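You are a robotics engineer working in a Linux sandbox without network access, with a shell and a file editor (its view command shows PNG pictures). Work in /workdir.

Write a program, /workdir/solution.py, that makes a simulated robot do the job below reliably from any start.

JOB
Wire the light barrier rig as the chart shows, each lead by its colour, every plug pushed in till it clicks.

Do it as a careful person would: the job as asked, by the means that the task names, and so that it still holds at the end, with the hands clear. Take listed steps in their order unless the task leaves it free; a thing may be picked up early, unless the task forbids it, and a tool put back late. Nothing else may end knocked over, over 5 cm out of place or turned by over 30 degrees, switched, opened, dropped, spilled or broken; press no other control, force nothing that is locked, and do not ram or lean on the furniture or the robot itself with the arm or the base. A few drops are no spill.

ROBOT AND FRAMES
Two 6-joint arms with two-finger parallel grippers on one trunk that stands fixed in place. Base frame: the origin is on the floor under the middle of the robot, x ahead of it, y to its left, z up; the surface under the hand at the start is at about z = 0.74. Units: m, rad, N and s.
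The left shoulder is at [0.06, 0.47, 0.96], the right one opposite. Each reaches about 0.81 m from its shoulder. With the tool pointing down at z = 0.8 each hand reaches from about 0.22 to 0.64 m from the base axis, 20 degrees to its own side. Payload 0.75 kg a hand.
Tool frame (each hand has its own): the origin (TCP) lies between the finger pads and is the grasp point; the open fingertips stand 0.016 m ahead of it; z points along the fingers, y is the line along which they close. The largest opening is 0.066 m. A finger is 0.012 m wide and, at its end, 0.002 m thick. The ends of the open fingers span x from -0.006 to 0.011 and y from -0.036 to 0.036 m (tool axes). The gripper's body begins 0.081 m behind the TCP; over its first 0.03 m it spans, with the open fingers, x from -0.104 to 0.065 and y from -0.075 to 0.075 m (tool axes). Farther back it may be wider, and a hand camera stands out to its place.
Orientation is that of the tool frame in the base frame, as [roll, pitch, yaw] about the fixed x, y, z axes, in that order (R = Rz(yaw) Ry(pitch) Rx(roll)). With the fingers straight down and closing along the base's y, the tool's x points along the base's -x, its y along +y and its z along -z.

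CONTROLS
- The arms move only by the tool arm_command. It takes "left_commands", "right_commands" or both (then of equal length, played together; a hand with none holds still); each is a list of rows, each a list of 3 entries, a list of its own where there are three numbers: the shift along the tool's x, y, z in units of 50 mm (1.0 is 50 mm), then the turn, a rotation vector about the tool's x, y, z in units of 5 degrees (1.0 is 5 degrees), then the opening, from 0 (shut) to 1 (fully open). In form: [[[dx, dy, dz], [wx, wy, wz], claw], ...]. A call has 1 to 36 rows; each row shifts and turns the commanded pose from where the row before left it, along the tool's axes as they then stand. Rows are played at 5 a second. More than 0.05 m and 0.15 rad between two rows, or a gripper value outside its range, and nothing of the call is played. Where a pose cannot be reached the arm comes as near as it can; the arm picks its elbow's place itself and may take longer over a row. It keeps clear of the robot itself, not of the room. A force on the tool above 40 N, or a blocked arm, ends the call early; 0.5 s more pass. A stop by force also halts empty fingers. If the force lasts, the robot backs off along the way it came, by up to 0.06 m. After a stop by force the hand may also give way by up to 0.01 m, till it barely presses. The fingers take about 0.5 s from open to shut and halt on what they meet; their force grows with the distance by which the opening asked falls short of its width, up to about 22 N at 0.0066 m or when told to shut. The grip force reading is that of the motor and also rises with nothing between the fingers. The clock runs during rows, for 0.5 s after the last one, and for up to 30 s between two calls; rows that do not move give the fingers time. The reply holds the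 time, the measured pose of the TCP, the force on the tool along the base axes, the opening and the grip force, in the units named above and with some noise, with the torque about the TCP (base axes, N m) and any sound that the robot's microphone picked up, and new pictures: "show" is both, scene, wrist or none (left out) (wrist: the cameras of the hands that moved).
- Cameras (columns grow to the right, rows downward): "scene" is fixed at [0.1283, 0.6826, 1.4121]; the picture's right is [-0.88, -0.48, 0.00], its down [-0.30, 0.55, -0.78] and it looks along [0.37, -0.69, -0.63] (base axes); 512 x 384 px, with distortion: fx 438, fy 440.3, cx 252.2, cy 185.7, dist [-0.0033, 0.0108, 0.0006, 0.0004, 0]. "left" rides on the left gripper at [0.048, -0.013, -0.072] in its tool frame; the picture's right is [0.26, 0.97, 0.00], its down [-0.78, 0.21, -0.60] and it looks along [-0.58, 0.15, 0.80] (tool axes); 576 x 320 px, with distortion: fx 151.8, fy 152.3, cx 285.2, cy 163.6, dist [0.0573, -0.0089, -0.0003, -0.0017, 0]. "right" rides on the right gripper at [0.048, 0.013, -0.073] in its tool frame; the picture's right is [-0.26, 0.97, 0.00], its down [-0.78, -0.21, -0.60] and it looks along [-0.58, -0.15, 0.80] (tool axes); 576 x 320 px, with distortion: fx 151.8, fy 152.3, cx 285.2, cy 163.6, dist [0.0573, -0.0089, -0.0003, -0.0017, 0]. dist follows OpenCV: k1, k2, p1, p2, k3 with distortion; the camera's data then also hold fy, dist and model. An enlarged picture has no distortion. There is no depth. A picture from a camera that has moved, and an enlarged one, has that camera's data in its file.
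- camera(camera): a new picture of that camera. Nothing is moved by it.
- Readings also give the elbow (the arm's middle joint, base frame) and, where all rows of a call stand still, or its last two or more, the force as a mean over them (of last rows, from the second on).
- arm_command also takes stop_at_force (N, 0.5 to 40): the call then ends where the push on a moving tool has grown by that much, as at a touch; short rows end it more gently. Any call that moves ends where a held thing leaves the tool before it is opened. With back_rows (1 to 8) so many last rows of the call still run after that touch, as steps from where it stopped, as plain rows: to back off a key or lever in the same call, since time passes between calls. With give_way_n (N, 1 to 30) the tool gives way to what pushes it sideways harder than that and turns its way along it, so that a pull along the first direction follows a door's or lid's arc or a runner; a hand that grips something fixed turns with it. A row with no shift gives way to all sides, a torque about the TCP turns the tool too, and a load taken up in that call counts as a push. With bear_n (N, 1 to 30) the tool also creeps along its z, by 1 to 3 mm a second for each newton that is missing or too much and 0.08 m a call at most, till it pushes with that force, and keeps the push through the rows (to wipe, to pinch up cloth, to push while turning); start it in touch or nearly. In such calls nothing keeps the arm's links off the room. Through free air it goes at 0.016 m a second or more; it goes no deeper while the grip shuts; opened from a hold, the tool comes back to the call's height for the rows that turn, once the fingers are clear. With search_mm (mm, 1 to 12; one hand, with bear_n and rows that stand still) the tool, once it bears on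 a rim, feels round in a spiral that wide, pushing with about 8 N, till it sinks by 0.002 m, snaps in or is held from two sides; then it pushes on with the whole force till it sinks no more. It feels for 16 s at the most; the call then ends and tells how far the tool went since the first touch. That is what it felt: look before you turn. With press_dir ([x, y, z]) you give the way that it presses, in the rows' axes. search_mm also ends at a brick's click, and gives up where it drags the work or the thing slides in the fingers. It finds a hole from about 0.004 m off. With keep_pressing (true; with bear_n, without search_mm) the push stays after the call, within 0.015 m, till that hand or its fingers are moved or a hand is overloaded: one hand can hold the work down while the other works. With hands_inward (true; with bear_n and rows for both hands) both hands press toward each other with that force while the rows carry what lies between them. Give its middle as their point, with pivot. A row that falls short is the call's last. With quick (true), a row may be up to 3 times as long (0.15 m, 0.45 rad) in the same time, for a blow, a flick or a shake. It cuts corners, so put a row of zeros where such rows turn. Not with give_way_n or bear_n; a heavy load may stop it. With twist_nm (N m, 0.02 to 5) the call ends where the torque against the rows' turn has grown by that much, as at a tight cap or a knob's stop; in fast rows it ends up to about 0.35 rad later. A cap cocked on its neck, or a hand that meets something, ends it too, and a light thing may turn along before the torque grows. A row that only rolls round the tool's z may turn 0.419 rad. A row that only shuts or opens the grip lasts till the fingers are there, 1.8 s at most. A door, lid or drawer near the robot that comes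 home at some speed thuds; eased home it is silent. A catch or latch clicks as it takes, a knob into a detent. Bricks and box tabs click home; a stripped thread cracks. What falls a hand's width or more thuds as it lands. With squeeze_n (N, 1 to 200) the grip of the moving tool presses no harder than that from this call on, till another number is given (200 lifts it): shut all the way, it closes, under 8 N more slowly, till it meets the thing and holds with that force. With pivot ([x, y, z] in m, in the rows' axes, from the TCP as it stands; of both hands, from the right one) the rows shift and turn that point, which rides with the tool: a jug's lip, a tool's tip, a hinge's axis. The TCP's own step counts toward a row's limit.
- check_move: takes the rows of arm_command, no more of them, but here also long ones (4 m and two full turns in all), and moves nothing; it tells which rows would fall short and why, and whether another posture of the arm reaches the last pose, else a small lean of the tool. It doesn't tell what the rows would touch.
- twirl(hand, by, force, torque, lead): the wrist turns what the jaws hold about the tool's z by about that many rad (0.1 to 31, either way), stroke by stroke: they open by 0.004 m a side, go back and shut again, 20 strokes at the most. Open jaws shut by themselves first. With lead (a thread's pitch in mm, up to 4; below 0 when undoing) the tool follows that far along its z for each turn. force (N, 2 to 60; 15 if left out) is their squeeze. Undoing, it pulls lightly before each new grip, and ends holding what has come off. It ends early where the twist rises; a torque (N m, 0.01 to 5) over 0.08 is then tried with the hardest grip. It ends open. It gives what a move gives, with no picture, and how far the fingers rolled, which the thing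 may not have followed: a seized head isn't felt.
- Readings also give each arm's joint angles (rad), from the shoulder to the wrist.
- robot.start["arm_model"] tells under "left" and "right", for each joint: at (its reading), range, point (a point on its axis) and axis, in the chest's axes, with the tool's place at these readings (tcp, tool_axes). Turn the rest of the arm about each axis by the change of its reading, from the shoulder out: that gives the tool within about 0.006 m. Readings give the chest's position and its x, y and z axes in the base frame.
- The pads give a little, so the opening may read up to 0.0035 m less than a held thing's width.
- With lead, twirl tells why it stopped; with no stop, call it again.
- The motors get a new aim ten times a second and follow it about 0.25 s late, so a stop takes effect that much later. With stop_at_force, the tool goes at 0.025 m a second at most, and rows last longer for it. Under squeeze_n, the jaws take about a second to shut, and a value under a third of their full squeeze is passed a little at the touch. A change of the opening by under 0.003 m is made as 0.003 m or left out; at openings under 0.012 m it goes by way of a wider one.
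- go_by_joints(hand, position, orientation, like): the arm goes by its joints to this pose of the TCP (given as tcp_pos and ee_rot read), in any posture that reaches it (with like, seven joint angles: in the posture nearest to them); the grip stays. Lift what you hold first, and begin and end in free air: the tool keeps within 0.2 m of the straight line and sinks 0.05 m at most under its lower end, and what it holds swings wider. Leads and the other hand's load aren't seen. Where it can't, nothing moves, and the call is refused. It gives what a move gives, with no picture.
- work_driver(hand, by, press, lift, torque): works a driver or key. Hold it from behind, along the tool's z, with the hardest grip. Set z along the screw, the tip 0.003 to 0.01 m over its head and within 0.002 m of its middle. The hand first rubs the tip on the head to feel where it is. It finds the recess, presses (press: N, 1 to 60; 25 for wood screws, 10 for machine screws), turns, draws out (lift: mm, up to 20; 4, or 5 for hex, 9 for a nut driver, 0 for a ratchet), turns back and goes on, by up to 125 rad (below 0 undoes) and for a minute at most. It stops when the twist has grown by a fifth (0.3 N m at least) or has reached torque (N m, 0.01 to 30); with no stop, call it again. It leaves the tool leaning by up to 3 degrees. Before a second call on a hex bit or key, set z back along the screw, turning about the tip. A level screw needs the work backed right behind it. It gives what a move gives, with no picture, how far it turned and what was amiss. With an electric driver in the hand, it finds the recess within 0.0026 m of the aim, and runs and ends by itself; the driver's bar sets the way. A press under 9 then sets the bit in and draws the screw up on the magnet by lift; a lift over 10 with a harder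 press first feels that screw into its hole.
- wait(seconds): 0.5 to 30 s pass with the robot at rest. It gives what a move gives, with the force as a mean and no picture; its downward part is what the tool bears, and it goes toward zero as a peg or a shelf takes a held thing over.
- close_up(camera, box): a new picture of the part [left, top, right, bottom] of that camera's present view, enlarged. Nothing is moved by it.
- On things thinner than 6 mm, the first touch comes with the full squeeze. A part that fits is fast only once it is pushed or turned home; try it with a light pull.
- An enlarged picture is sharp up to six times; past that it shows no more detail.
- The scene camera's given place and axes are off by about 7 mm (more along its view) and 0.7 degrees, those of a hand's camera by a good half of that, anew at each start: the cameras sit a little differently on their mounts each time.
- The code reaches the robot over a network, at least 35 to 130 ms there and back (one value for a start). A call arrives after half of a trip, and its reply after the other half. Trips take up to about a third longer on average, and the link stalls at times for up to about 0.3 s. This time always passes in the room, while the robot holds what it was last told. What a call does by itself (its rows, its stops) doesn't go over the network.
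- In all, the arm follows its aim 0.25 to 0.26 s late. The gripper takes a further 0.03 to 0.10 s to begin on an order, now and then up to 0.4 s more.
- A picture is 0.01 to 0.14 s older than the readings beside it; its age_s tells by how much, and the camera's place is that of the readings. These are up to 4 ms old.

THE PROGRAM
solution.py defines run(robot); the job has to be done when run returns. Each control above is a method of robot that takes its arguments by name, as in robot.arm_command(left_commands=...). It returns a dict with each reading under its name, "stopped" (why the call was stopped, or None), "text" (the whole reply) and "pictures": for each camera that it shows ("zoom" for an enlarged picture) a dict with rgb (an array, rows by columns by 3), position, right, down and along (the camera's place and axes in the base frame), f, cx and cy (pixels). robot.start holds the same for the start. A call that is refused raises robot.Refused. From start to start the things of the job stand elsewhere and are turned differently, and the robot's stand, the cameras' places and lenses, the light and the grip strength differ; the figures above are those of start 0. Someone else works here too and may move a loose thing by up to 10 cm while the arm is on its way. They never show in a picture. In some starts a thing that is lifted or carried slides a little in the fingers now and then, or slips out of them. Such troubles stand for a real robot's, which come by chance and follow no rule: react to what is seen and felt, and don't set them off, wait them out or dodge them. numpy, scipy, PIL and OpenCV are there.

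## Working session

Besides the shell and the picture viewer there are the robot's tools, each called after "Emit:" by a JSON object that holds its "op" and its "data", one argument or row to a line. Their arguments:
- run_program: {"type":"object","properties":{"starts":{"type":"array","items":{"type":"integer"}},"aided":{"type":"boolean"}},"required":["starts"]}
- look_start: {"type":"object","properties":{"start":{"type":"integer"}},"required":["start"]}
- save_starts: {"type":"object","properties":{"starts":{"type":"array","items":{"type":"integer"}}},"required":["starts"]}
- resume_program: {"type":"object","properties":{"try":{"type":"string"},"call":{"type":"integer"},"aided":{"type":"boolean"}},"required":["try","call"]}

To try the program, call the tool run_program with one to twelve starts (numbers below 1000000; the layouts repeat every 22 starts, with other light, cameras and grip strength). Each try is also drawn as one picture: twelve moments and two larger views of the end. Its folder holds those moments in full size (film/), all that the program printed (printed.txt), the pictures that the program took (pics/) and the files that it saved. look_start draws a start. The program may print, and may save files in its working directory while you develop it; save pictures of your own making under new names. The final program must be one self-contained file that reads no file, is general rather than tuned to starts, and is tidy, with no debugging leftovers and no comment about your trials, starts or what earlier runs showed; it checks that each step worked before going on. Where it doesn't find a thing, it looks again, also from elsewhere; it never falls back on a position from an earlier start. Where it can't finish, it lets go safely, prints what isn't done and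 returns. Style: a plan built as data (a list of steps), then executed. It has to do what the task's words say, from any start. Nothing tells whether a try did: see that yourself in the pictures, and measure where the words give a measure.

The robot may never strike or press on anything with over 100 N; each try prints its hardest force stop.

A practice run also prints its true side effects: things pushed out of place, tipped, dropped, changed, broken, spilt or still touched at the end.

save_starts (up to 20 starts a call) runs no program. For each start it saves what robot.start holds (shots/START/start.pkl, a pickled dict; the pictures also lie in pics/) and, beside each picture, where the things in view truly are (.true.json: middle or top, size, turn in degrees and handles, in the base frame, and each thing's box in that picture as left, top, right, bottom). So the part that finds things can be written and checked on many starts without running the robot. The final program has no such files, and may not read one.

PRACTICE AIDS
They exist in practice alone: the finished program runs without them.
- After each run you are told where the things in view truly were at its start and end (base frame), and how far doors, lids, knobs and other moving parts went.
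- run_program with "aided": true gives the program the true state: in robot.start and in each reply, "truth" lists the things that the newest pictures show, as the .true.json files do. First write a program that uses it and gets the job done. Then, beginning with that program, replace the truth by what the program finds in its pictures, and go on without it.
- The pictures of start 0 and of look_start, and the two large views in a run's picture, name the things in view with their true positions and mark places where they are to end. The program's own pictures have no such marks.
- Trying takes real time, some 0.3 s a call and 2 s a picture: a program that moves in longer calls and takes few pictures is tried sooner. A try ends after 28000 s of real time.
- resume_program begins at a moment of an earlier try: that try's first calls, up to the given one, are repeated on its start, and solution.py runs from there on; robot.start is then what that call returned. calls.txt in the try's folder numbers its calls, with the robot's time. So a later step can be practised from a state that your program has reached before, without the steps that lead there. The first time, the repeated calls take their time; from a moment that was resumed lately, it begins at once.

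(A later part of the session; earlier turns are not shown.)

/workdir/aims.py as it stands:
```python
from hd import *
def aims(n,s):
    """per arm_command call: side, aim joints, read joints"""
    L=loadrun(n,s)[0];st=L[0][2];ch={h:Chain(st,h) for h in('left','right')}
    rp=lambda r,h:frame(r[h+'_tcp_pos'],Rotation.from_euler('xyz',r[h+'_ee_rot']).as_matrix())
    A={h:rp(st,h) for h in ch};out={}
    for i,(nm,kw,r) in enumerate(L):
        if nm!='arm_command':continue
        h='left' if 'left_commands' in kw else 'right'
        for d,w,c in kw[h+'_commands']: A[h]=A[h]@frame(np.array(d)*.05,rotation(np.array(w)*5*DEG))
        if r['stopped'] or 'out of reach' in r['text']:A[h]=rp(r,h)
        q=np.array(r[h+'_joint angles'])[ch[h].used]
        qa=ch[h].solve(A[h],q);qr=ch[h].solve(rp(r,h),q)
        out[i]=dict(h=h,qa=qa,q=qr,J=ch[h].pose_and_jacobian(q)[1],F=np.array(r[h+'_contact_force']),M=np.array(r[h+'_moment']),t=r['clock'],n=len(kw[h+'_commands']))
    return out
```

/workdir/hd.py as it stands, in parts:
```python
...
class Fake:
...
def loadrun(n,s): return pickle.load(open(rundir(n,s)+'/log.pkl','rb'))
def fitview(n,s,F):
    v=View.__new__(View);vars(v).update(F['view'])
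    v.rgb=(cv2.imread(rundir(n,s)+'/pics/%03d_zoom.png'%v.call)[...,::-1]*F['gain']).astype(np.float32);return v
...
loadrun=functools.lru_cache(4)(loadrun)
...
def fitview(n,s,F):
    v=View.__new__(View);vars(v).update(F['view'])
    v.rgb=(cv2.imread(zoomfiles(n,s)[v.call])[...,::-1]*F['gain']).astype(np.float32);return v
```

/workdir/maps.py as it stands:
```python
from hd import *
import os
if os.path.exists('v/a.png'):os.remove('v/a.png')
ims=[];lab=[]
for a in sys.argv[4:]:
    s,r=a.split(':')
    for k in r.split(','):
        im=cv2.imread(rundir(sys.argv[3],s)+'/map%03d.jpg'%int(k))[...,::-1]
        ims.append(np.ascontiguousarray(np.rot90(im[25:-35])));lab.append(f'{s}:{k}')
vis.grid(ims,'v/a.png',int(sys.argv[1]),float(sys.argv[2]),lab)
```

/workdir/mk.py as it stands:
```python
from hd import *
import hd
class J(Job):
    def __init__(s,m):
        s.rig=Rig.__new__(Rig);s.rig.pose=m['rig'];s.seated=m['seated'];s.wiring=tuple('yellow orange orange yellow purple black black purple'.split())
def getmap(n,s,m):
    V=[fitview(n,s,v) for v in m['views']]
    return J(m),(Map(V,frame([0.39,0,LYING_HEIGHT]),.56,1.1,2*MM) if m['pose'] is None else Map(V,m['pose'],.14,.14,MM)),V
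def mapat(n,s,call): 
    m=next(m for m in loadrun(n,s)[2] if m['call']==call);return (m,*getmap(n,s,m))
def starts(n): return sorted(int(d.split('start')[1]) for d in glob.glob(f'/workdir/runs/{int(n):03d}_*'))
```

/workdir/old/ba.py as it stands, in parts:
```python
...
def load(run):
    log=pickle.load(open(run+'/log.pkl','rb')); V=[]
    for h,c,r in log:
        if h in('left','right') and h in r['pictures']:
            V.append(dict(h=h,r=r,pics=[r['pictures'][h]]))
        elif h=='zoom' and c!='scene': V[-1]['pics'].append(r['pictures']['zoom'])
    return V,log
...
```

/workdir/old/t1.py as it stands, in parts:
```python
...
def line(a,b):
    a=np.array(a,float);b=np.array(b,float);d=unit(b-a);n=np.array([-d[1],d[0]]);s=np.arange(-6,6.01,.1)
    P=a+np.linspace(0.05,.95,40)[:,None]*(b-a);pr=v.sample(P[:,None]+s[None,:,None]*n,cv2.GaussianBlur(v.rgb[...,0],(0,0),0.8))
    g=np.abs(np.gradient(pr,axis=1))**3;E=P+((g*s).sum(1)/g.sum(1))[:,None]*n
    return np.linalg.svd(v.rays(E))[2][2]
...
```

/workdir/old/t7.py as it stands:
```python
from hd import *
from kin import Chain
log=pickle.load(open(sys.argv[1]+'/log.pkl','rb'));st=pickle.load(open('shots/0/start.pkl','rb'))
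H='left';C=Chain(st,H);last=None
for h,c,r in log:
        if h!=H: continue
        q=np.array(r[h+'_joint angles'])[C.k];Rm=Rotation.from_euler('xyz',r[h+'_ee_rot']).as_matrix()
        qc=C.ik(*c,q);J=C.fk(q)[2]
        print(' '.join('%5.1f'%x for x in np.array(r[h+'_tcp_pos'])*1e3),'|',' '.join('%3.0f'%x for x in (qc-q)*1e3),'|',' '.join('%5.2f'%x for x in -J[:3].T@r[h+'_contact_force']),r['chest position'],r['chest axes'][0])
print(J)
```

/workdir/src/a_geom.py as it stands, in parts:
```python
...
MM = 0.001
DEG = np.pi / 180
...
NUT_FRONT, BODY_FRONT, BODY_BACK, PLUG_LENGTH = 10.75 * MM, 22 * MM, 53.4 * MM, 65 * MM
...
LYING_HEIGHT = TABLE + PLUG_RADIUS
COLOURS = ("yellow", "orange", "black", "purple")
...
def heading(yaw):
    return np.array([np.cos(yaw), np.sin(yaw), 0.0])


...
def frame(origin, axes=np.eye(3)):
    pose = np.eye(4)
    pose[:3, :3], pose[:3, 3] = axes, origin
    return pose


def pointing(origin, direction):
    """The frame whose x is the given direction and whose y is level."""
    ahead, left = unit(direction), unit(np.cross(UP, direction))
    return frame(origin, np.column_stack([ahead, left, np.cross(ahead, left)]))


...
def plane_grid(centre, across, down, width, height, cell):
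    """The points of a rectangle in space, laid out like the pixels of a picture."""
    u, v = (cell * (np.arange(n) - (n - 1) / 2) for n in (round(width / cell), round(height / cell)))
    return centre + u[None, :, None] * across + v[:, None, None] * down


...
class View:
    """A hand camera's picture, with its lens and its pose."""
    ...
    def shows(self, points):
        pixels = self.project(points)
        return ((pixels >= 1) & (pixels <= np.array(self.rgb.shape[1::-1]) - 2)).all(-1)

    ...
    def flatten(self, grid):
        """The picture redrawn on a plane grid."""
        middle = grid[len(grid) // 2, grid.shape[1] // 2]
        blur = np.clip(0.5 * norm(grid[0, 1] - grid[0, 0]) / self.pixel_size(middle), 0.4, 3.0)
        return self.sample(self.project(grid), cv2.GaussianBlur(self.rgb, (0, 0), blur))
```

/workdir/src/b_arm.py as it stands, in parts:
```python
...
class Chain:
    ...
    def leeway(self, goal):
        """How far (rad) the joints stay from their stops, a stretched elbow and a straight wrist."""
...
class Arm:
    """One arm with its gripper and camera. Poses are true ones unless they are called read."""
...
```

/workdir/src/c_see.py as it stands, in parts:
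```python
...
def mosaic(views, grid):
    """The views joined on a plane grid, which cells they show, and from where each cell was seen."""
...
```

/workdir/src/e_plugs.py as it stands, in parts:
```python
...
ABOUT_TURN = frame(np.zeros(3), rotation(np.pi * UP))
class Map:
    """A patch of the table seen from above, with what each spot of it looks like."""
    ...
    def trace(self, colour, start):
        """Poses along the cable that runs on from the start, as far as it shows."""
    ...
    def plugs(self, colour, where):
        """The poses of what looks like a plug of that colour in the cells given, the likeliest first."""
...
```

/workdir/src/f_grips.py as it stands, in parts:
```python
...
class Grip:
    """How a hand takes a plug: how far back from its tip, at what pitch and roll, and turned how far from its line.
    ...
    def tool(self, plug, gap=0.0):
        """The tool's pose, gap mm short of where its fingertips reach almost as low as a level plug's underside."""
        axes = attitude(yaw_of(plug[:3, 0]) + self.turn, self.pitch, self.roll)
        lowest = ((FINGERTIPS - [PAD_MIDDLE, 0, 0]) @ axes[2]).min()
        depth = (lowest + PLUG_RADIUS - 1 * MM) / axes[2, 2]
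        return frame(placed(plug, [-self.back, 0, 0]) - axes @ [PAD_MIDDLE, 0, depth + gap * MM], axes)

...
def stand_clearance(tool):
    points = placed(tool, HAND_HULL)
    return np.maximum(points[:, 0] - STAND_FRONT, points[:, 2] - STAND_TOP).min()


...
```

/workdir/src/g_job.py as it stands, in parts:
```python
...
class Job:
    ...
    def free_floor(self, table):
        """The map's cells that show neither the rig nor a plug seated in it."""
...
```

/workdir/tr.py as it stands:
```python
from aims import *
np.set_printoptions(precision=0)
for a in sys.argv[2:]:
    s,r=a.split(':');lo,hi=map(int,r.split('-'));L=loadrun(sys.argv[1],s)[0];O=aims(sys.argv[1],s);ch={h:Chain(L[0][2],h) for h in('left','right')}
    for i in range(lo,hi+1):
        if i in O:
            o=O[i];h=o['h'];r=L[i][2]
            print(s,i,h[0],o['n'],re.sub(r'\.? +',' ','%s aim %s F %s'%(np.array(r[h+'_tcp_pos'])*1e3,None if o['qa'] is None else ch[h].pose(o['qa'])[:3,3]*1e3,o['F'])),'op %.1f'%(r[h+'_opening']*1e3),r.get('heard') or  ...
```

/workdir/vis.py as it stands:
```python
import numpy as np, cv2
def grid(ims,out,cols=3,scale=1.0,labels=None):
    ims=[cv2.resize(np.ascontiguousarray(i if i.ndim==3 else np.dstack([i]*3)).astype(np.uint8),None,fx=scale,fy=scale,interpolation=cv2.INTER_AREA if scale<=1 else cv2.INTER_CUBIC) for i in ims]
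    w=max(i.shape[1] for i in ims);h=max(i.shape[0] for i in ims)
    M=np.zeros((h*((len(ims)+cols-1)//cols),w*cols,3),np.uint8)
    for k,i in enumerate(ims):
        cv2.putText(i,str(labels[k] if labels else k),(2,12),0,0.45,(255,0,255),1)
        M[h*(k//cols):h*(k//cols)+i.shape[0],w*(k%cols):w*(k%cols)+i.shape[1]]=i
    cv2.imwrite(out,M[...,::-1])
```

```bash
cd /workdir && python maps.py 4 0.72 24 1:425 5:330,393 14:451 10:87,433 7:503,525; python tr.py 24 1:432-437 5:338-343 5:400-404 14:458-461 10:94-97 10:440-443
```

```text
1 432 r 1 [ 406 -123 759.] aim [ 408 -123 754.] F [-7 -8 7.] op 24.0  
1 433 r 2 [ 408 -123 760.] aim [ 408 -123 754.] F [-6 -7 7.] op 14.3  
1 434 r 20 [ 376 -141 873.] aim [ 376 -141 873.] F [-7 -8 1.] op 14.3 pop row 6 (right hand): the force on the tool passed 
1 435 r 16 [382 19 783.] aim [375 15 771.] F [ -6 -10 8.] op 10.9  
1 436 r 1 [386 17 768.] aim [370 11 753.] F [2 3 7.] op 11.1  
1 437 r 1 [379 15 758.] aim [362 10 745.] F [4 2 6.] op 10.5  
5 338 r 1 [393 54 759.] aim [393 55 756.] F [-12 -17 5.] op 23.7  
5 339 r 2 [394 55 760.] aim [393 55 756.] F [-2 -5 5.] op 13.7  
5 340 r 11 [406 -6 871.] aim [405 -7 871.] F [-3 -7 -5.] op 13.7  row 6 (right hand): the force on the tool passed 
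5 341 r 13 [408 -11 872.] aim [408 -11 872.] F [-4 -4 -7.] op 13.7  row 3 (right hand): the force on the tool passed 
5 342 r 4 [404 -11 764.] aim [407 -14 757.] F [2 4 4.] op 13.7  
5 343 r 1 [400 -10 763.] aim [404 -10 767.] F [ 2 2 -3.] op 13.7  
5 400 r 1 [452 -28 760.] aim [457 -26 759.] F [-12 -13 4.] op 23.7  
5 401 r 2 [452 -28 760.] aim [457 -26 759.] F [-10 -11 6.] op 13.8  
5 402 r 22 [ 423 -110 958.] aim [ 423 -110 958.] F [4 2 1.] op 13.8  row 10 (right hand): the force on the tool passed
5 403 r 20 [414 -95 970.] aim [414 -95 970.] F [10 6 -3.] op 13.9  row 11 (right hand): the force on the tool passed
5 404 r 6 [405 -83 772.] aim [414 -98 758.] F [2 3 5.] op 13.8  
14 458 r 1 [324 -77 768.] aim [317 -83 753.] F [-7 -8 20.] op 22.7  
14 459 r 2 [324 -75 770.] aim [317 -83 753.] F [-4 -5 19.] op 13.4  
14 460 r 26 [ 345 -120 876.] aim [ 345 -120 876.] F [-3 -2 2.] op 3.0 pop row 6 (right hand): the force on the tool passed 
14 461 r 1 [ 346 -119 876.] aim [ 345 -120 878.] F [1 1 2.] op 3.0  
10 94 l 1 [235 102 765.] aim [234 101 762.] F [-4 5 4.] op 24.0  
10 95 l 2 [235 102 765.] aim [234 101 762.] F [-5 5 6.] op 13.1  
10 96 l 30 [331 195 926.] aim [331 195 926.] F [ 2 -0 1.] op 0.0 thud row 7 (left hand): the held thing left the tool; 
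10 97 l 1 [331 196 925.] aim [331 196 927.] F [ 6 -3 -1.] op 0.0  
10 440 l 1 [390 84 759.] aim [387 86 754.] F [-2 0 4.] op 24.0  
10 441 l 2 [390 84 759.] aim [387 86 754.] F [-6 7 5.] op 14.0  
10 442 l 28 [374 72 851.] aim [374 72 851.] F [-2 5 -0.] op 0.0  row 5 (left hand): the held thing left the tool; 
10 443 l 1 [375 73 851.] aim [375 72 854.] F [ 1 -2 -2.] op 0.0  
```

View /workdir/v/a.png

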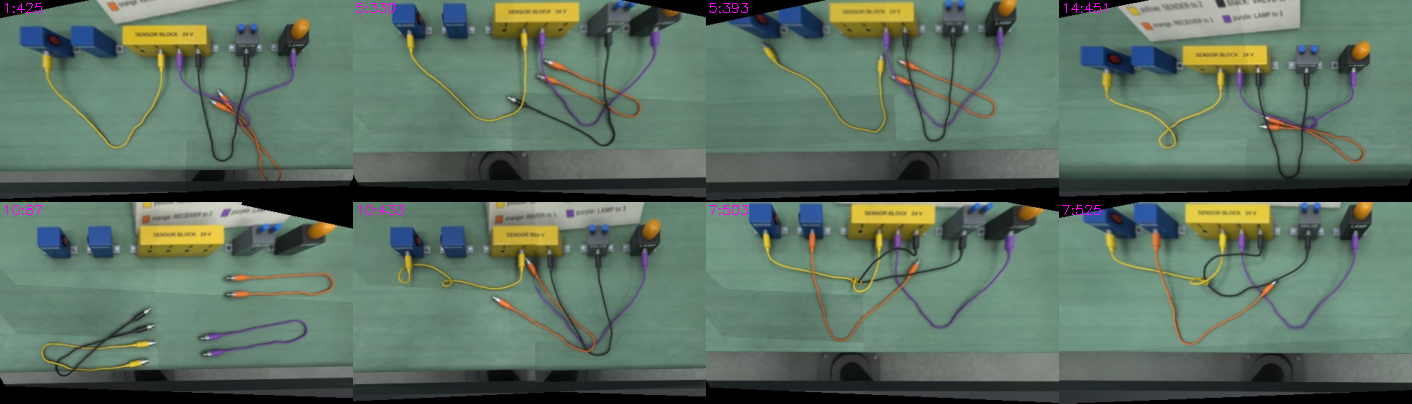

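```bash
cd /workdir && ls shots/0 shots/0/pics runs/024_start0 | head -40; python - <<'E'
import json,glob
for s in (0,3,10):
    f=glob.glob(f'/workdir/shots/{s}/pics/*scene.true.json')[0]
    d=json.load(open(f))
    d=d if isinstance(d,list) else d.get('things',d)
    for t in d: print(s,{k:v for k,v in t.items() if k not in('box',)})
E
python - <<'E'
import sys;sys.path.insert(0,'/workdir')
import vis,glob,cv2
ims=[cv2.imread(glob.glob(f'/workdir/shots/{s}/pics/*scene.png')[0])[...,::-1] for s in (0,3,10)]
vis.grid(ims,'/workdir/v/a.png',3,0.95,['0','3','10'])
E
```

```text
runs/024_start0:
calls.txt
film
film.png
log.pkl
map087.jpg
map125.jpg
map167.jpg
map188.jpg
map228.jpg
map268.jpg
map292.jpg
map333.jpg
map357.jpg
map396.jpg
map419.jpg
map429.jpg
map453.jpg
map463.jpg
map503.jpg
map513.jpg
map534.jpg
map559.jpg
out.txt
pics
printed.txt
solution.py

shots/0:
pics
start.pkl

shots/0/pics:
000_left.json
000_left.png
000_left.true.json
000_right.json
000_right.png
000_right.true.json
000_scene.json
0 {'name': 'yellow lead', 'centre': [0.324, 0.308, 0.743], 'corners': [[0.294, 0.416, 0.742], [0.313, 0.179, 0.747], [0.359, 0.184, 0.747], [0.328, 0.422, 0.742]], 'top_z': 0.747}
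0 {'name': 'yellow plug', 'centre': [0.316, 0.149, 0.747], 'size': [0.015, 0.015, 0.065], 'yaw': 178.0, 'tilt': 90, 'foot_top_z': [0.74, 0.755]}
0 {'name': 'yellow plug', 'centre': [0.362, 0.153, 0.747], 'size': [0.015, 0.015, 0.065], 'yaw': 16.0, 'tilt': 90, 'foot_top_z': [0.74, 0.755]}
0 {'name': 'orange lead', 'centre': [0.36, -0.143, 0.748], 'corners': [[0.313, -0.23, 0.742], [0.368, -0.244, 0.745], [0.413, -0.026, 0.747], [0.368, -0.018, 0.747]], 'top_z': 0.758}
0 {'name': 'orange plug', 'centre': [0.373, 0.012, 0.747], 'size': [0.015, 0.015, 0.065], 'yaw': 164.0, 'tilt': 90, 'foot_top_z': [0.74, 0.755]}
0 {'name': 'orange plug', 'centre': [0.418, 0.004, 0.747], 'size': [0.015, 0.015, 0.065], 'yaw': -7.0, 'tilt': 90, 'foot_top_z': [0.739, 0.755]}
0 {'name': 'black lead', 'centre': [0.468, 0.329, 0.743], 'corners': [[0.427, 0.433, 0.742], [0.471, 0.199, 0.747], [0.516, 0.208, 0.747], [0.462, 0.445, 0.742]], 'top_z': 0.747}
0 {'name': 'black plug', 'centre': [0.477, 0.169, 0.747], 'size': [0.015, 0.015, 0.065], 'yaw': 180.0, 'tilt': 90, 'foot_top_z': [0.74, 0.755]}
0 {'name': 'black plug', 'centre': [0.522, 0.179, 0.747], 'size': [0.015, 0.015, 0.065], 'yaw': -176.0, 'tilt': 90, 'foot_top_z': [0.74, 0.755]}
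0 {'name': 'purple lead', 'centre': [0.415, -0.232, 0.743], 'corners': [[0.335, -0.131, 0.747], [0.451, -0.336, 0.742], [0.483, -0.32, 0.742], [0.375, -0.109, 0.747]], 'top_z': 0.747}
0 {'name': 'purple plug', 'centre': [0.32, -0.104, 0.747], 'size': [0.015, 0.015, 0.065], 'yaw': -158.0, 'tilt': 90, 'foot_top_z': [0.74, 0.755]}
0 {'name': 'purple plug', 'centre': [0.36, -0.082, 0.747], 'size': [0.015, 0.015, 0.065], 'yaw': 36.0, 'tilt': 90, 'foot_top_z': [0.74, 0.755]}
3 {'name': 'yellow lead', 'centre': [0.274, 0.339, 0.743], 'corners': [[0.219, 0.222, 0.747], [0.263, 0.21, 0.747], [0.318, 0.444, 0.742], [0.284, 0.45, 0.742]], 'top_z': 0.747}
3 {'name': 'yellow plug', 'centre': [0.211, 0.192, 0.747], 'size': [0.015, 0.015, 0.065], 'yaw': 157.0, 'tilt': 90, 'foot_top_z': [0.74, 0.755]}
3 {'name': 'yellow plug', 'centre': [0.256, 0.18, 0.747], 'size': [0.015, 0.015, 0.065], 'yaw': -5.0, 'tilt': 90, 'foot_top_z': [0.74, 0.755]}
3 {'name': 'orange lead', 'centre': [0.41, -0.189, 0.743], 'corners': [[0.337, -0.089, 0.747], [0.414, -0.288, 0.742], [0.471, -0.269, 0.742], [0.374, -0.063, 0.747]], 'top_z': 0.747}
3 {'name': 'orange plug', 'centre': [0.32, -0.064, 0.747], 'size': [0.015, 0.015, 0.065], 'yaw': -150.0, 'tilt': 90, 'foot_top_z': [0.74, 0.755]}
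3 {'name': 'orange plug', 'centre': [0.357, -0.038, 0.747], 'size': [0.015, 0.015, 0.065], 'yaw': 38.0, 'tilt': 90, 'foot_top_z': [0.739, 0.755]}
3 {'name': 'black lead', 'centre': [0.428, 0.305, 0.743], 'corners': [[0.372, 0.193, 0.747], [0.413, 0.173, 0.747], [0.475, 0.408, 0.742], [0.44, 0.418, 0.742]], 'top_z': 0.747}
3 {'name': 'black plug', 'centre': [0.359, 0.166, 0.747], 'size': [0.015, 0.015, 0.065], 'yaw': 139.0, 'tilt': 90, 'foot_top_z': [0.74, 0.755]}
3 {'name': 'black plug', 'centre': [0.399, 0.145, 0.747], 'size': [0.015, 0.015, 0.065], 'yaw': 150.0, 'tilt': 90, 'foot_top_z': [0.739, 0.755]}
3 {'name': 'purple lead', 'centre': [0.28, -0.297, 0.743], 'corners': [[0.208, -0.19, 0.747], [0.312, -0.406, 0.742], [0.341, -0.39, 0.742], [0.25, -0.171, 0.747]], 'top_z': 0.747}
3 {'name': 'purple plug', 'centre': [0.237, -0.143, 0.747], 'size': [0.015, 0.015, 0.065], 'yaw': 32.0, 'tilt': 90, 'foot_top_z': [0.74, 0.755]}
3 {'name': 'wiring chart', 'centre': [0.668, -0.07, 0.873], 'size': [0.42, 0.193, 0.265], 'yaw': -90.0, 'tilt': 0, 'foot_top_z': [0.74, 1.005]}
10 {'name': 'yellow lead', 'centre': [0.241, 0.26, 0.744], 'corners': [[0.213, 0.144, 0.747], [0.269, 0.124, 0.747], [0.27, 0.369, 0.743], [0.236, 0.37, 0.747]], 'top_z': 0.747}
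10 {'name': 'yellow plug', 'centre': [0.219, 0.114, 0.747], 'size': [0.015, 0.015, 0.065], 'yaw': 17.0, 'tilt': 90, 'foot_top_z': [0.74, 0.755]}
10 {'name': 'yellow plug', 'centre': [0.272, 0.094, 0.747], 'size': [0.015, 0.015, 0.065], 'yaw': 6.0, 'tilt': 90, 'foot_top_z': [0.739, 0.756]}
10 {'name': 'orange lead', 'centre': [0.433, -0.325, 0.743], 'corners': [[0.408, -0.198, 0.747], [0.418, -0.434, 0.742], [0.454, -0.434, 0.742], [0.453, -0.197, 0.747]], 'top_z': 0.747}
10 {'name': 'orange plug', 'centre': [0.407, -0.167, 0.747], 'size': [0.015, 0.015, 0.065], 'yaw': 174.0, 'tilt': 90, 'foot_top_z': [0.74, 0.755]}
10 {'name': 'orange plug', 'centre': [0.453, -0.166, 0.747], 'size': [0.015, 0.015, 0.065], 'yaw': 9.0, 'tilt': 90, 'foot_top_z': [0.74, 0.755]}
10 {'name': 'black lead', 'centre': [0.263, 0.238, 0.748], 'corners': [[0.187, 0.32, 0.746], [0.307, 0.126, 0.747], [0.337, 0.128, 0.747], [0.216, 0.341, 0.742]], 'top_z': 0.753}
10 {'name': 'black plug', 'centre': [0.315, 0.096, 0.747], 'size': [0.015, 0.015, 0.065], 'yaw': -163.0, 'tilt': 90, 'foot_top_z': [0.739, 0.756]}
10 {'name': 'black plug', 'centre': [0.353, 0.102, 0.747], 'size': [0.015, 0.015, 0.065], 'yaw': -146.0, 'tilt': 90, 'foot_top_z': [0.739, 0.756]}
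10 {'name': 'purple lead', 'centre': [0.291, -0.253, 0.743], 'corners': [[0.248, -0.13, 0.747], [0.293, -0.366, 0.742], [0.326, -0.358, 0.742], [0.294, -0.123, 0.747]], 'top_z': 0.747}
10 {'name': 'purple plug', 'centre': [0.244, -0.1, 0.747], 'size': [0.015, 0.015, 0.065], 'yaw': -179.0, 'tilt': 90, 'foot_top_z': [0.74, 0.755]}
10 {'name': 'purple plug', 'centre': [0.289, -0.093, 0.747], 'size': [0.015, 0.015, 0.065], 'yaw': 17.0, 'tilt': 90, 'foot_top_z': [0.74, 0.755]}
```

View /workdir/v/a.png

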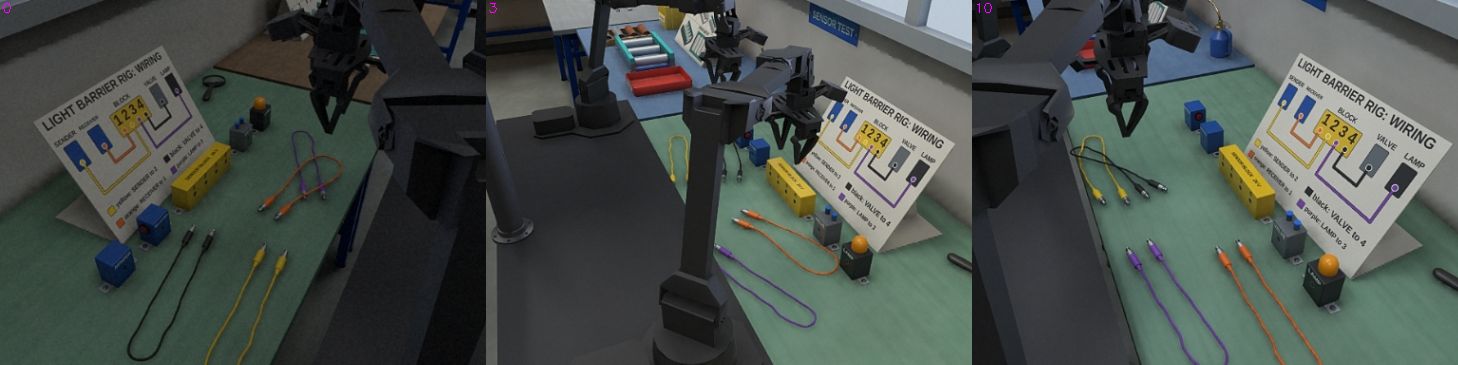

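```bash
cd /workdir && cat > t8.py <<'E'
from hd import *
ims=[];lab=[]
for s in range(22):
    st=pickle.load(open(f'shots/{s}/start.pkl','rb'));rb=Fake(st);arms=[Arm(rb,h) for h in('left','right')]
    V=[a.lens for a in arms]
    g=plane_grid(np.array([.45,0,.74]),np.array([0,-1.,0]),np.array([-1.,0,0]),1.9,.75,4*MM)
    im,seen,_=mosaic(V,g)
    v=View(st['pictures']['scene'],arms[0]);f=v.flatten(g);ok=v.shows(g)&(f.max(-1)>60)|v.shows(g)&~seen
    im[ok]=f[ok]
    im=np.clip(im,0,255).astype(np.uint8).copy()
    for y in(-.7,-.6,.6,.7): cv2.line(im,(int((.95-y)/.004),0),(int((.95-y)/.004),200),(255,255,255),1)
    ims.append(im);lab.append(str(s))
vis.grid(ims,'v/a.png',4,0.85,lab)
E
python t8.py
```

```text
(no output)
```

View /workdir/v/a.png

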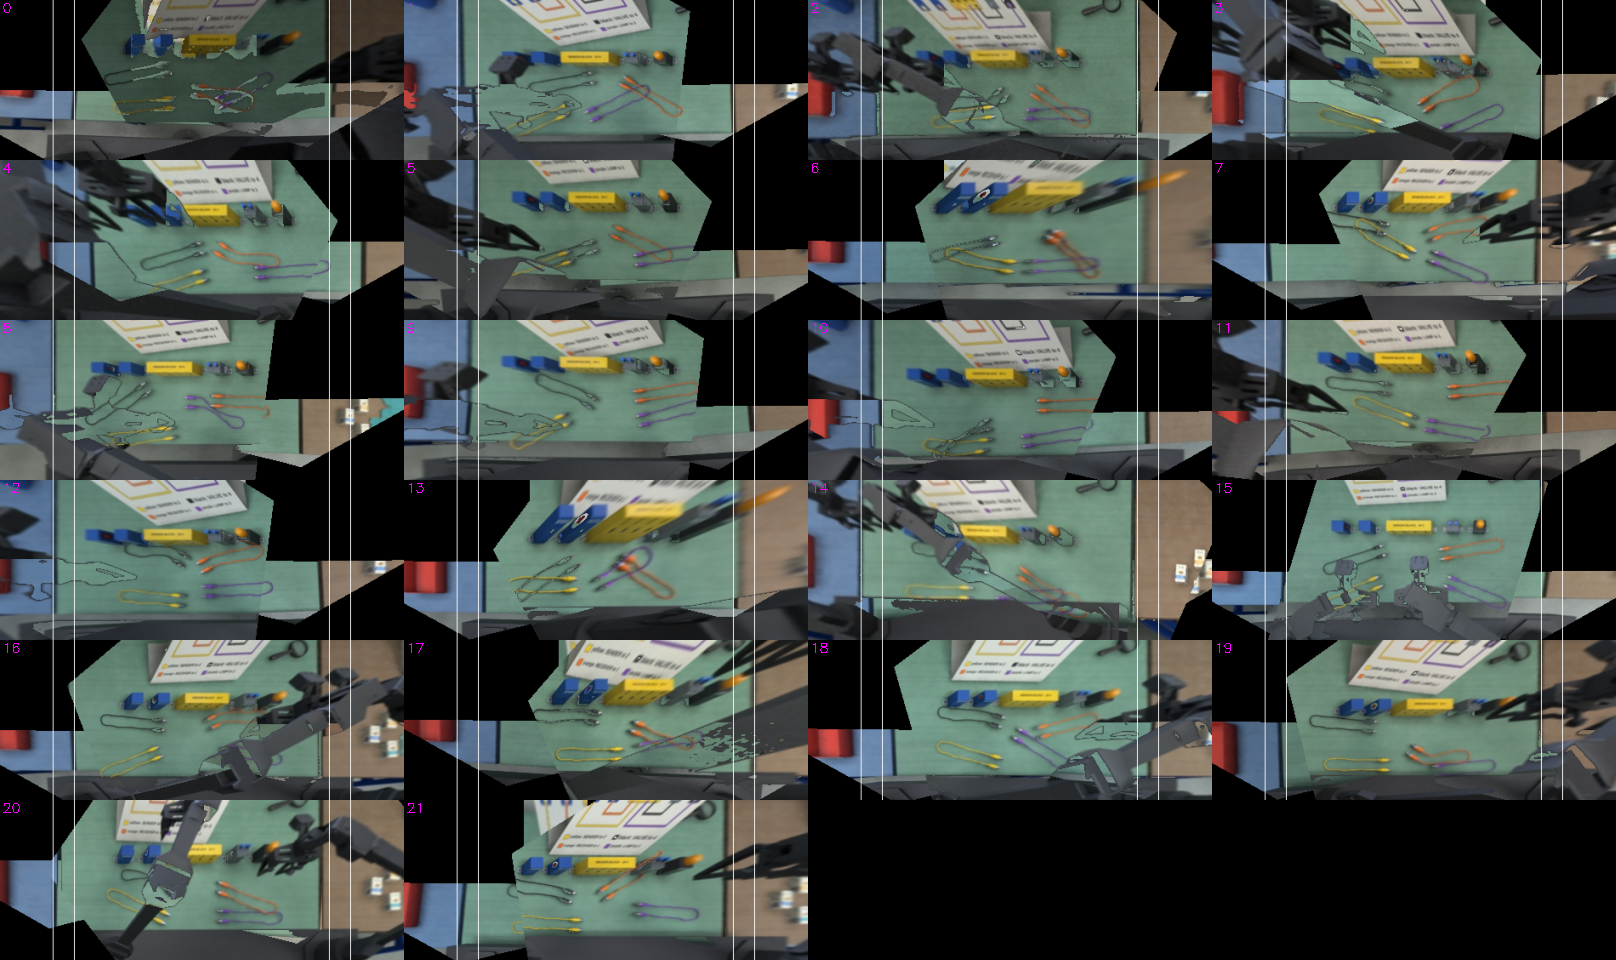

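```bash
cd /workdir && cat t7.py; cat > t8.py <<'E'
from hd import *
st=pickle.load(open(f'shots/3/start.pkl','rb'));rb=Fake(st);a=Arm(rb,'left')
print(a.chain.limits.T)
for yaw,p in((0,20),(0,0),(0,-15),(-90,20),(90,20),(-90,0)):
    print('yaw',yaw,'pitch',p)
    for x in(.2,.24,.28,.32,.4,.5):
        print('  %.2f'%x,' '.join('%5.2f'%a.chain.leeway(Grip(0,p*DEG).tool(pointing([x,y,LYING_HEIGHT],heading(yaw*DEG)))) for y in np.arange(.2,.71,.05)),' stand %.3f'%stand_clearance(Grip(0,p*DEG).tool(pointing([x,.3,LYING_HEIGHT],heading(yaw*DEG)))))
import json
for s in range(22):
    T={}
    for f in glob.glob(f'shots/{s}/pics/*.true.json'):
        d=json.load(open(f));d=d if isinstance(d,list) else d.get('things',d)
        for t in d:
            if 'lead' in t['name']: c=np.array(t['corners']);c=c[np.argsort(abs(c[:,1]))];T[t['name'][0]]=(np.r_[c[:2].mean(0)[:2],c[2:].mean(0)[:2]]*100).round().astype(int)
            elif 'block' in t['name']:T['B']=(np.array(t['centre'][:2])*100).round().astype(int)
    print(s,*['%s%s'%(k,T[k].tolist()) for k in sorted(T)])
E
python t8.py
```

```text
from mk import *
import builtins
def job(n,s,c,socket):
    m,j,T,V=mapat(n,s,c);L=loadrun(n,s)[0];rb=Fake(L[0][2]);J0=Job(rb);J0.rig=j.rig;J0.seated=j.seated;J0.wiring=j.wiring;J0.table=T;J0.colour=J0.wiring[socket];J0.approach=J0.choose_approach(socket)
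    J0.pick_up=lambda *a:None;J0.let_go=lambda:None
    for a in J0.arms:a.move=lambda *a,**k:None
    return J0,T.plugs(J0.colour,J0.free_floor(T))
if __name__=='__main__':
  for n,s,c,k in ((22,3,498,4),(22,21,343,1),(22,19,83,4),(20,6,565,6),(20,1,796,6)):
    J0,P=job(n,s,c,k);P.sort(key=lambda p:p[0,3]);t=time.time()
    print(s,c,[p[:2,3] for p in P],J0.choose_grip(J0.table,P[:1],[0],GRIP_PLACES,J0.arms) is None,'%.1f'%(time.time()-t))
    try: J0.tug(P);print(J0.laid,'%.1f'%(time.time()-t))
    except Setback as e: print(e)
[[-3.054 -1.815  0.035 -3.054 -1.833 -3.054]
 [ 3.054  1.222  3.107  3.054  2.199  3.054]]
yaw 0 pitch 20
  0.20  0.36  0.29  0.23  0.20 -0.13 -0.16 -0.19 -0.08  0.21  0.24  0.30  stand -0.051
  0.24  0.34  0.26  0.20  0.17  0.06 -0.07 -0.06  0.11  0.17  0.21  0.27  stand -0.026
  0.28  0.32  0.24  0.17  0.12  0.11 -0.32  0.04  0.11  0.13  0.18  0.26  stand -0.001
  0.32  0.32  0.23  0.15  0.08  0.04 -0.23 -0.23  0.05  0.09  0.16  0.25  stand 0.037
  0.40  0.35  0.26  0.17  0.09  0.02 -0.04 -0.03  0.03  0.11  0.19  0.28  stand 0.117
  0.50  0.47  0.38  0.30  0.24  0.19  0.17  0.17  0.20  0.25  0.32  0.40  stand 0.217
yaw 0 pitch 0
  0.20  0.40  0.32  0.24  0.17  0.11  0.08  0.09  0.12  0.18  0.25  0.33  stand -0.029
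  0.24  0.44  0.36  0.29  0.23  0.19  0.16  0.17  0.19  0.24  0.31  0.38  stand 0.002
  0.28  0.49  0.42  0.35  0.30  0.26  0.24  0.24  0.27  0.31  0.36  0.43  stand 0.042
  0.32  0.55  0.48  0.42  0.37  0.34  0.32  0.32  0.34  0.38  0.43  0.49  stand 0.082
  0.40  0.60  0.62  0.57  0.52  0.49  0.48  0.48  0.50  0.53  0.57  0.63  stand 0.162
  0.50  0.38  0.45  0.50  0.54  0.57  0.58  0.58  0.57  0.54  0.49  0.44  stand 0.262
yaw 0 pitch -15
  0.20  0.62  0.56  0.51  0.47  0.43  0.42  0.42  0.44  0.47  0.52  0.57  stand -0.008
  0.24  0.69  0.63  0.58  0.54  0.51  0.50  0.50  0.52  0.55  0.59  0.64  stand 0.028
  0.28  0.69  0.70  0.66  0.62  0.60  0.58  0.59  0.60  0.63  0.66  0.71  stand 0.068
  0.32  0.62  0.69  0.74  0.70  0.68  0.67  0.67  0.68  0.71  0.73  0.68  stand 0.108
  0.40  0.47  0.54  0.59  0.63  0.65  0.67  0.66  0.65  0.62  0.58  0.53  stand 0.188
  0.50  0.19  0.28  0.34  0.39  0.41  0.43  0.43  0.41  0.38  0.33  0.26  stand 0.288
yaw -90 pitch 20
  0.20  0.10  0.13  0.18  0.23  0.20  0.21  0.24  0.24  0.23  0.21  0.20  stand -0.047
  0.24  0.16  0.18  0.21  0.25  0.30  0.35  0.38  0.35  0.33  0.30  0.28  stand -0.011
  0.28  0.23  0.24  0.26  0.30  0.35  0.40  0.47  0.46  0.42  0.39  0.36  stand 0.029
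  0.32  0.30  0.31  0.33  0.36  0.40  0.46  0.52  0.55  0.51  0.47  0.43  stand 0.069
  0.40  0.46  0.46  0.47  0.50  0.54  0.58  0.64  0.71  0.67  0.61  0.54  stand 0.149
  0.50  0.46  0.51  0.54  0.56  0.57  0.56  0.54  0.51  0.46  0.40  0.32  stand 0.249
yaw 90 pitch 20
  0.20  0.19  0.20  0.22  0.24  0.24  0.23  0.20  0.21  0.22  0.17  0.13  stand -0.047
  0.24  0.26  0.28  0.31  0.33  0.36  0.38  0.34  0.29  0.25  0.21  0.17  stand -0.011
  0.28  0.34  0.36  0.39  0.43  0.47  0.46  0.39  0.34  0.29  0.26  0.24  stand 0.029
  0.32  0.41  0.44  0.48  0.52  0.56  0.51  0.45  0.39  0.35  0.32  0.30  stand 0.069
  0.40  0.47  0.55  0.62  0.68  0.69  0.63  0.57  0.53  0.49  0.47  0.46  stand 0.149
  0.50  0.23  0.33  0.41  0.47  0.52  0.55  0.56  0.57  0.56  0.53  0.50  stand 0.249
yaw -90 pitch 0
  0.20  0.41  0.32  0.24  0.17  0.11  0.08  0.08  0.11  0.17  0.24  0.32  stand -0.028
  0.24  0.45  0.37  0.29  0.23  0.18  0.16  0.16  0.18  0.23  0.30  0.37  stand -0.011
  0.28  0.50  0.42  0.35  0.30  0.26  0.24  0.24  0.26  0.30  0.36  0.42  stand 0.029
  0.32  0.55  0.48  0.42  0.37  0.33  0.31  0.31  0.33  0.37  0.42  0.48  stand 0.069
  0.40  0.60  0.62  0.56  0.52  0.49  0.47  0.47  0.49  0.52  0.56  0.62  stand 0.149
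  0.50  0.38  0.45  0.51  0.55  0.58  0.59  0.59  0.57  0.55  0.51  0.45  stand 0.249
0 b[49, 20, 44, 44] o[39, -2, 34, -24] p[36, -12, 47, -33] y[34, 18, 31, 42]
1 b[45, 8, 41, 32] o[42, -15, 30, -35] p[31, 0, 41, -21] y[29, 20, 20, 42]
2 b[37, 6, 33, 29] o[38, -16, 25, -37] p[30, -14, 29, -37] y[29, 12, 26, 36]
3 b[39, 18, 46, 41] o[36, -8, 44, -28] p[23, -18, 33, -40] y[24, 22, 30, 45]
4 b[40, 3, 33, 26] o[39, -13, 35, -36] p[30, -32, 31, -56] y[27, 2, 20, 25]
5 b[39, 10, 32, 33] o[45, -8, 36, -30] p[35, -19, 39, -43] y[34, 21, 26, 44]
6 b[43, 14, 37, 37] o[44, -19, 28, -37] p[32, -11, 34, -35] y[33, 7, 39, 30]
7 b[50, 18, 55, 41] o[48, -12, 53, -35] p[34, -14, 25, -36] y[39, 5, 52, 25]
8 b[48, 31, 35, 51] o[45, -9, 44, -33] p[44, 3, 34, -18] y[30, 19, 26, 42]
9 b[45, 8, 54, 30] o[47, -21, 51, -44] p[36, -22, 42, -45] y[33, 20, 22, 41]
10 b[32, 13, 20, 33] o[43, -20, 44, -43] p[27, -13, 31, -36] y[24, 13, 25, 37]
11 b[50, 17, 52, 41] o[48, -22, 51, -45] p[32, -11, 28, -35] y[36, 5, 43, 27]
12 b[47, 10, 50, 34] o[43, -6, 50, -29] p[30, -8, 32, -32] y[26, 12, 28, 36]
13 b[40, 22, 27, 42] o[40, -8, 28, -28] p[35, 2, 47, -17] y[32, 22, 33, 46]
14 b[42, 14, 44, 38] o[31, -14, 21, -36] p[24, -5, 24, -29] y[24, 17, 24, 41]
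15 b[48, 19, 40, 42] o[48, -18, 52, -41] p[33, -20, 24, -42] y[33, 20, 23, 42]
16 b[44, 22, 47, 46] o[47, -10, 49, -33] p[30, -17, 28, -40] y[30, 23, 20, 46]
17 b[46, 9, 47, 33] o[39, -16, 31, -39] p[32, -19, 35, -43] y[29, -2, 29, 22]
18 b[46, 10, 49, 34] o[41, -17, 47, -40] p[37, -6, 24, -26] y[27, 11, 33, 34]
19 b[42, 24, 44, 48] o[28, -3, 28, -26] p[21, -14, 24, -38] y[24, 17, 24, 41]
20 b[42, 15, 47, 38] o[38, -12, 30, -34] p[27, -12, 26, -36] y[28, 22, 38, 44]
21 b[38, 22, 43, 45] o[40, -1, 53, -18] p[30, -18, 28, -42] y[24, 18, 25, 42]
```

```bash
cd /workdir && cat > t8.py <<'E'
from mk import *
ims=[];lab=[]
for s in starts(24):
    M=[m for m in loadrun(24,s)[2] if m['pose'] is None]
    m=M[0];m2=next(k for k in M if k['colour']=='purple')
    V=[fitview(24,s,v) for v in m['views']]
    T=Map(V,frame([.39,0,LYING_HEIGHT]),.56,1.5,2*MM)
    T2=Map([fitview(24,s,v) for k in M[3:6] for v in k['views']],frame([.39,0,LYING_HEIGHT]),.56,1.5,2*MM)
    y=T.grid[:,0,1];ok=(np.maximum(T.kinds['mat'],T2.kinds['mat'])[:,100:160].mean(1)>.3)
    r=m['rig'][:2,3];print(s,r.round(3),(y[ok][[0,-1]]-r[1]).round(3))
    im=np.clip(T.image,0,255).astype(np.uint8).copy()
    j=J(m)
    for c in COLOURS:
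        for p in T.plugs(c,j.free_floor(T))[:2]:
            for q in T.trace(c,p@frame([-PLUG_LENGTH,0,0])@ABOUT_TURN)[:40]:
                u=(q[:2,3]-[.39,0])/.002+(np.array(T.seen.shape[::-1])-1)/2;cv2.circle(im,tuple(int(round(x)) for x in u),1,(255,255,255),-1)
    ims.append(np.ascontiguousarray(np.rot90(im[::-1])));lab.append(str(s))
vis.grid(ims,'v/a.png',3,0.7,lab)
E
python t8.py
```

```text
0 [0.565 0.008] [-0.589  0.591]
1 [0.514 0.013] [-0.594  0.59 ]
3 [0.465 0.013] [-0.596  0.59 ]
5 [0.568 0.012] [-0.593  0.593]
6 [0.563 0.012] [-0.595  0.597]
7 [0.569 0.005] [-0.592  0.596]
8 [0.568 0.102] [-0.587  0.497]
10 [0.519 0.017] [-0.594  0.592]
14 [0.466 0.01 ] [-0.595  0.589]
19 [0.474 0.014] [-0.595  0.591]
20 [0.515 0.06 ] [-0.595  0.589]
21 [0.471 0.058] [-0.593  0.599]
```

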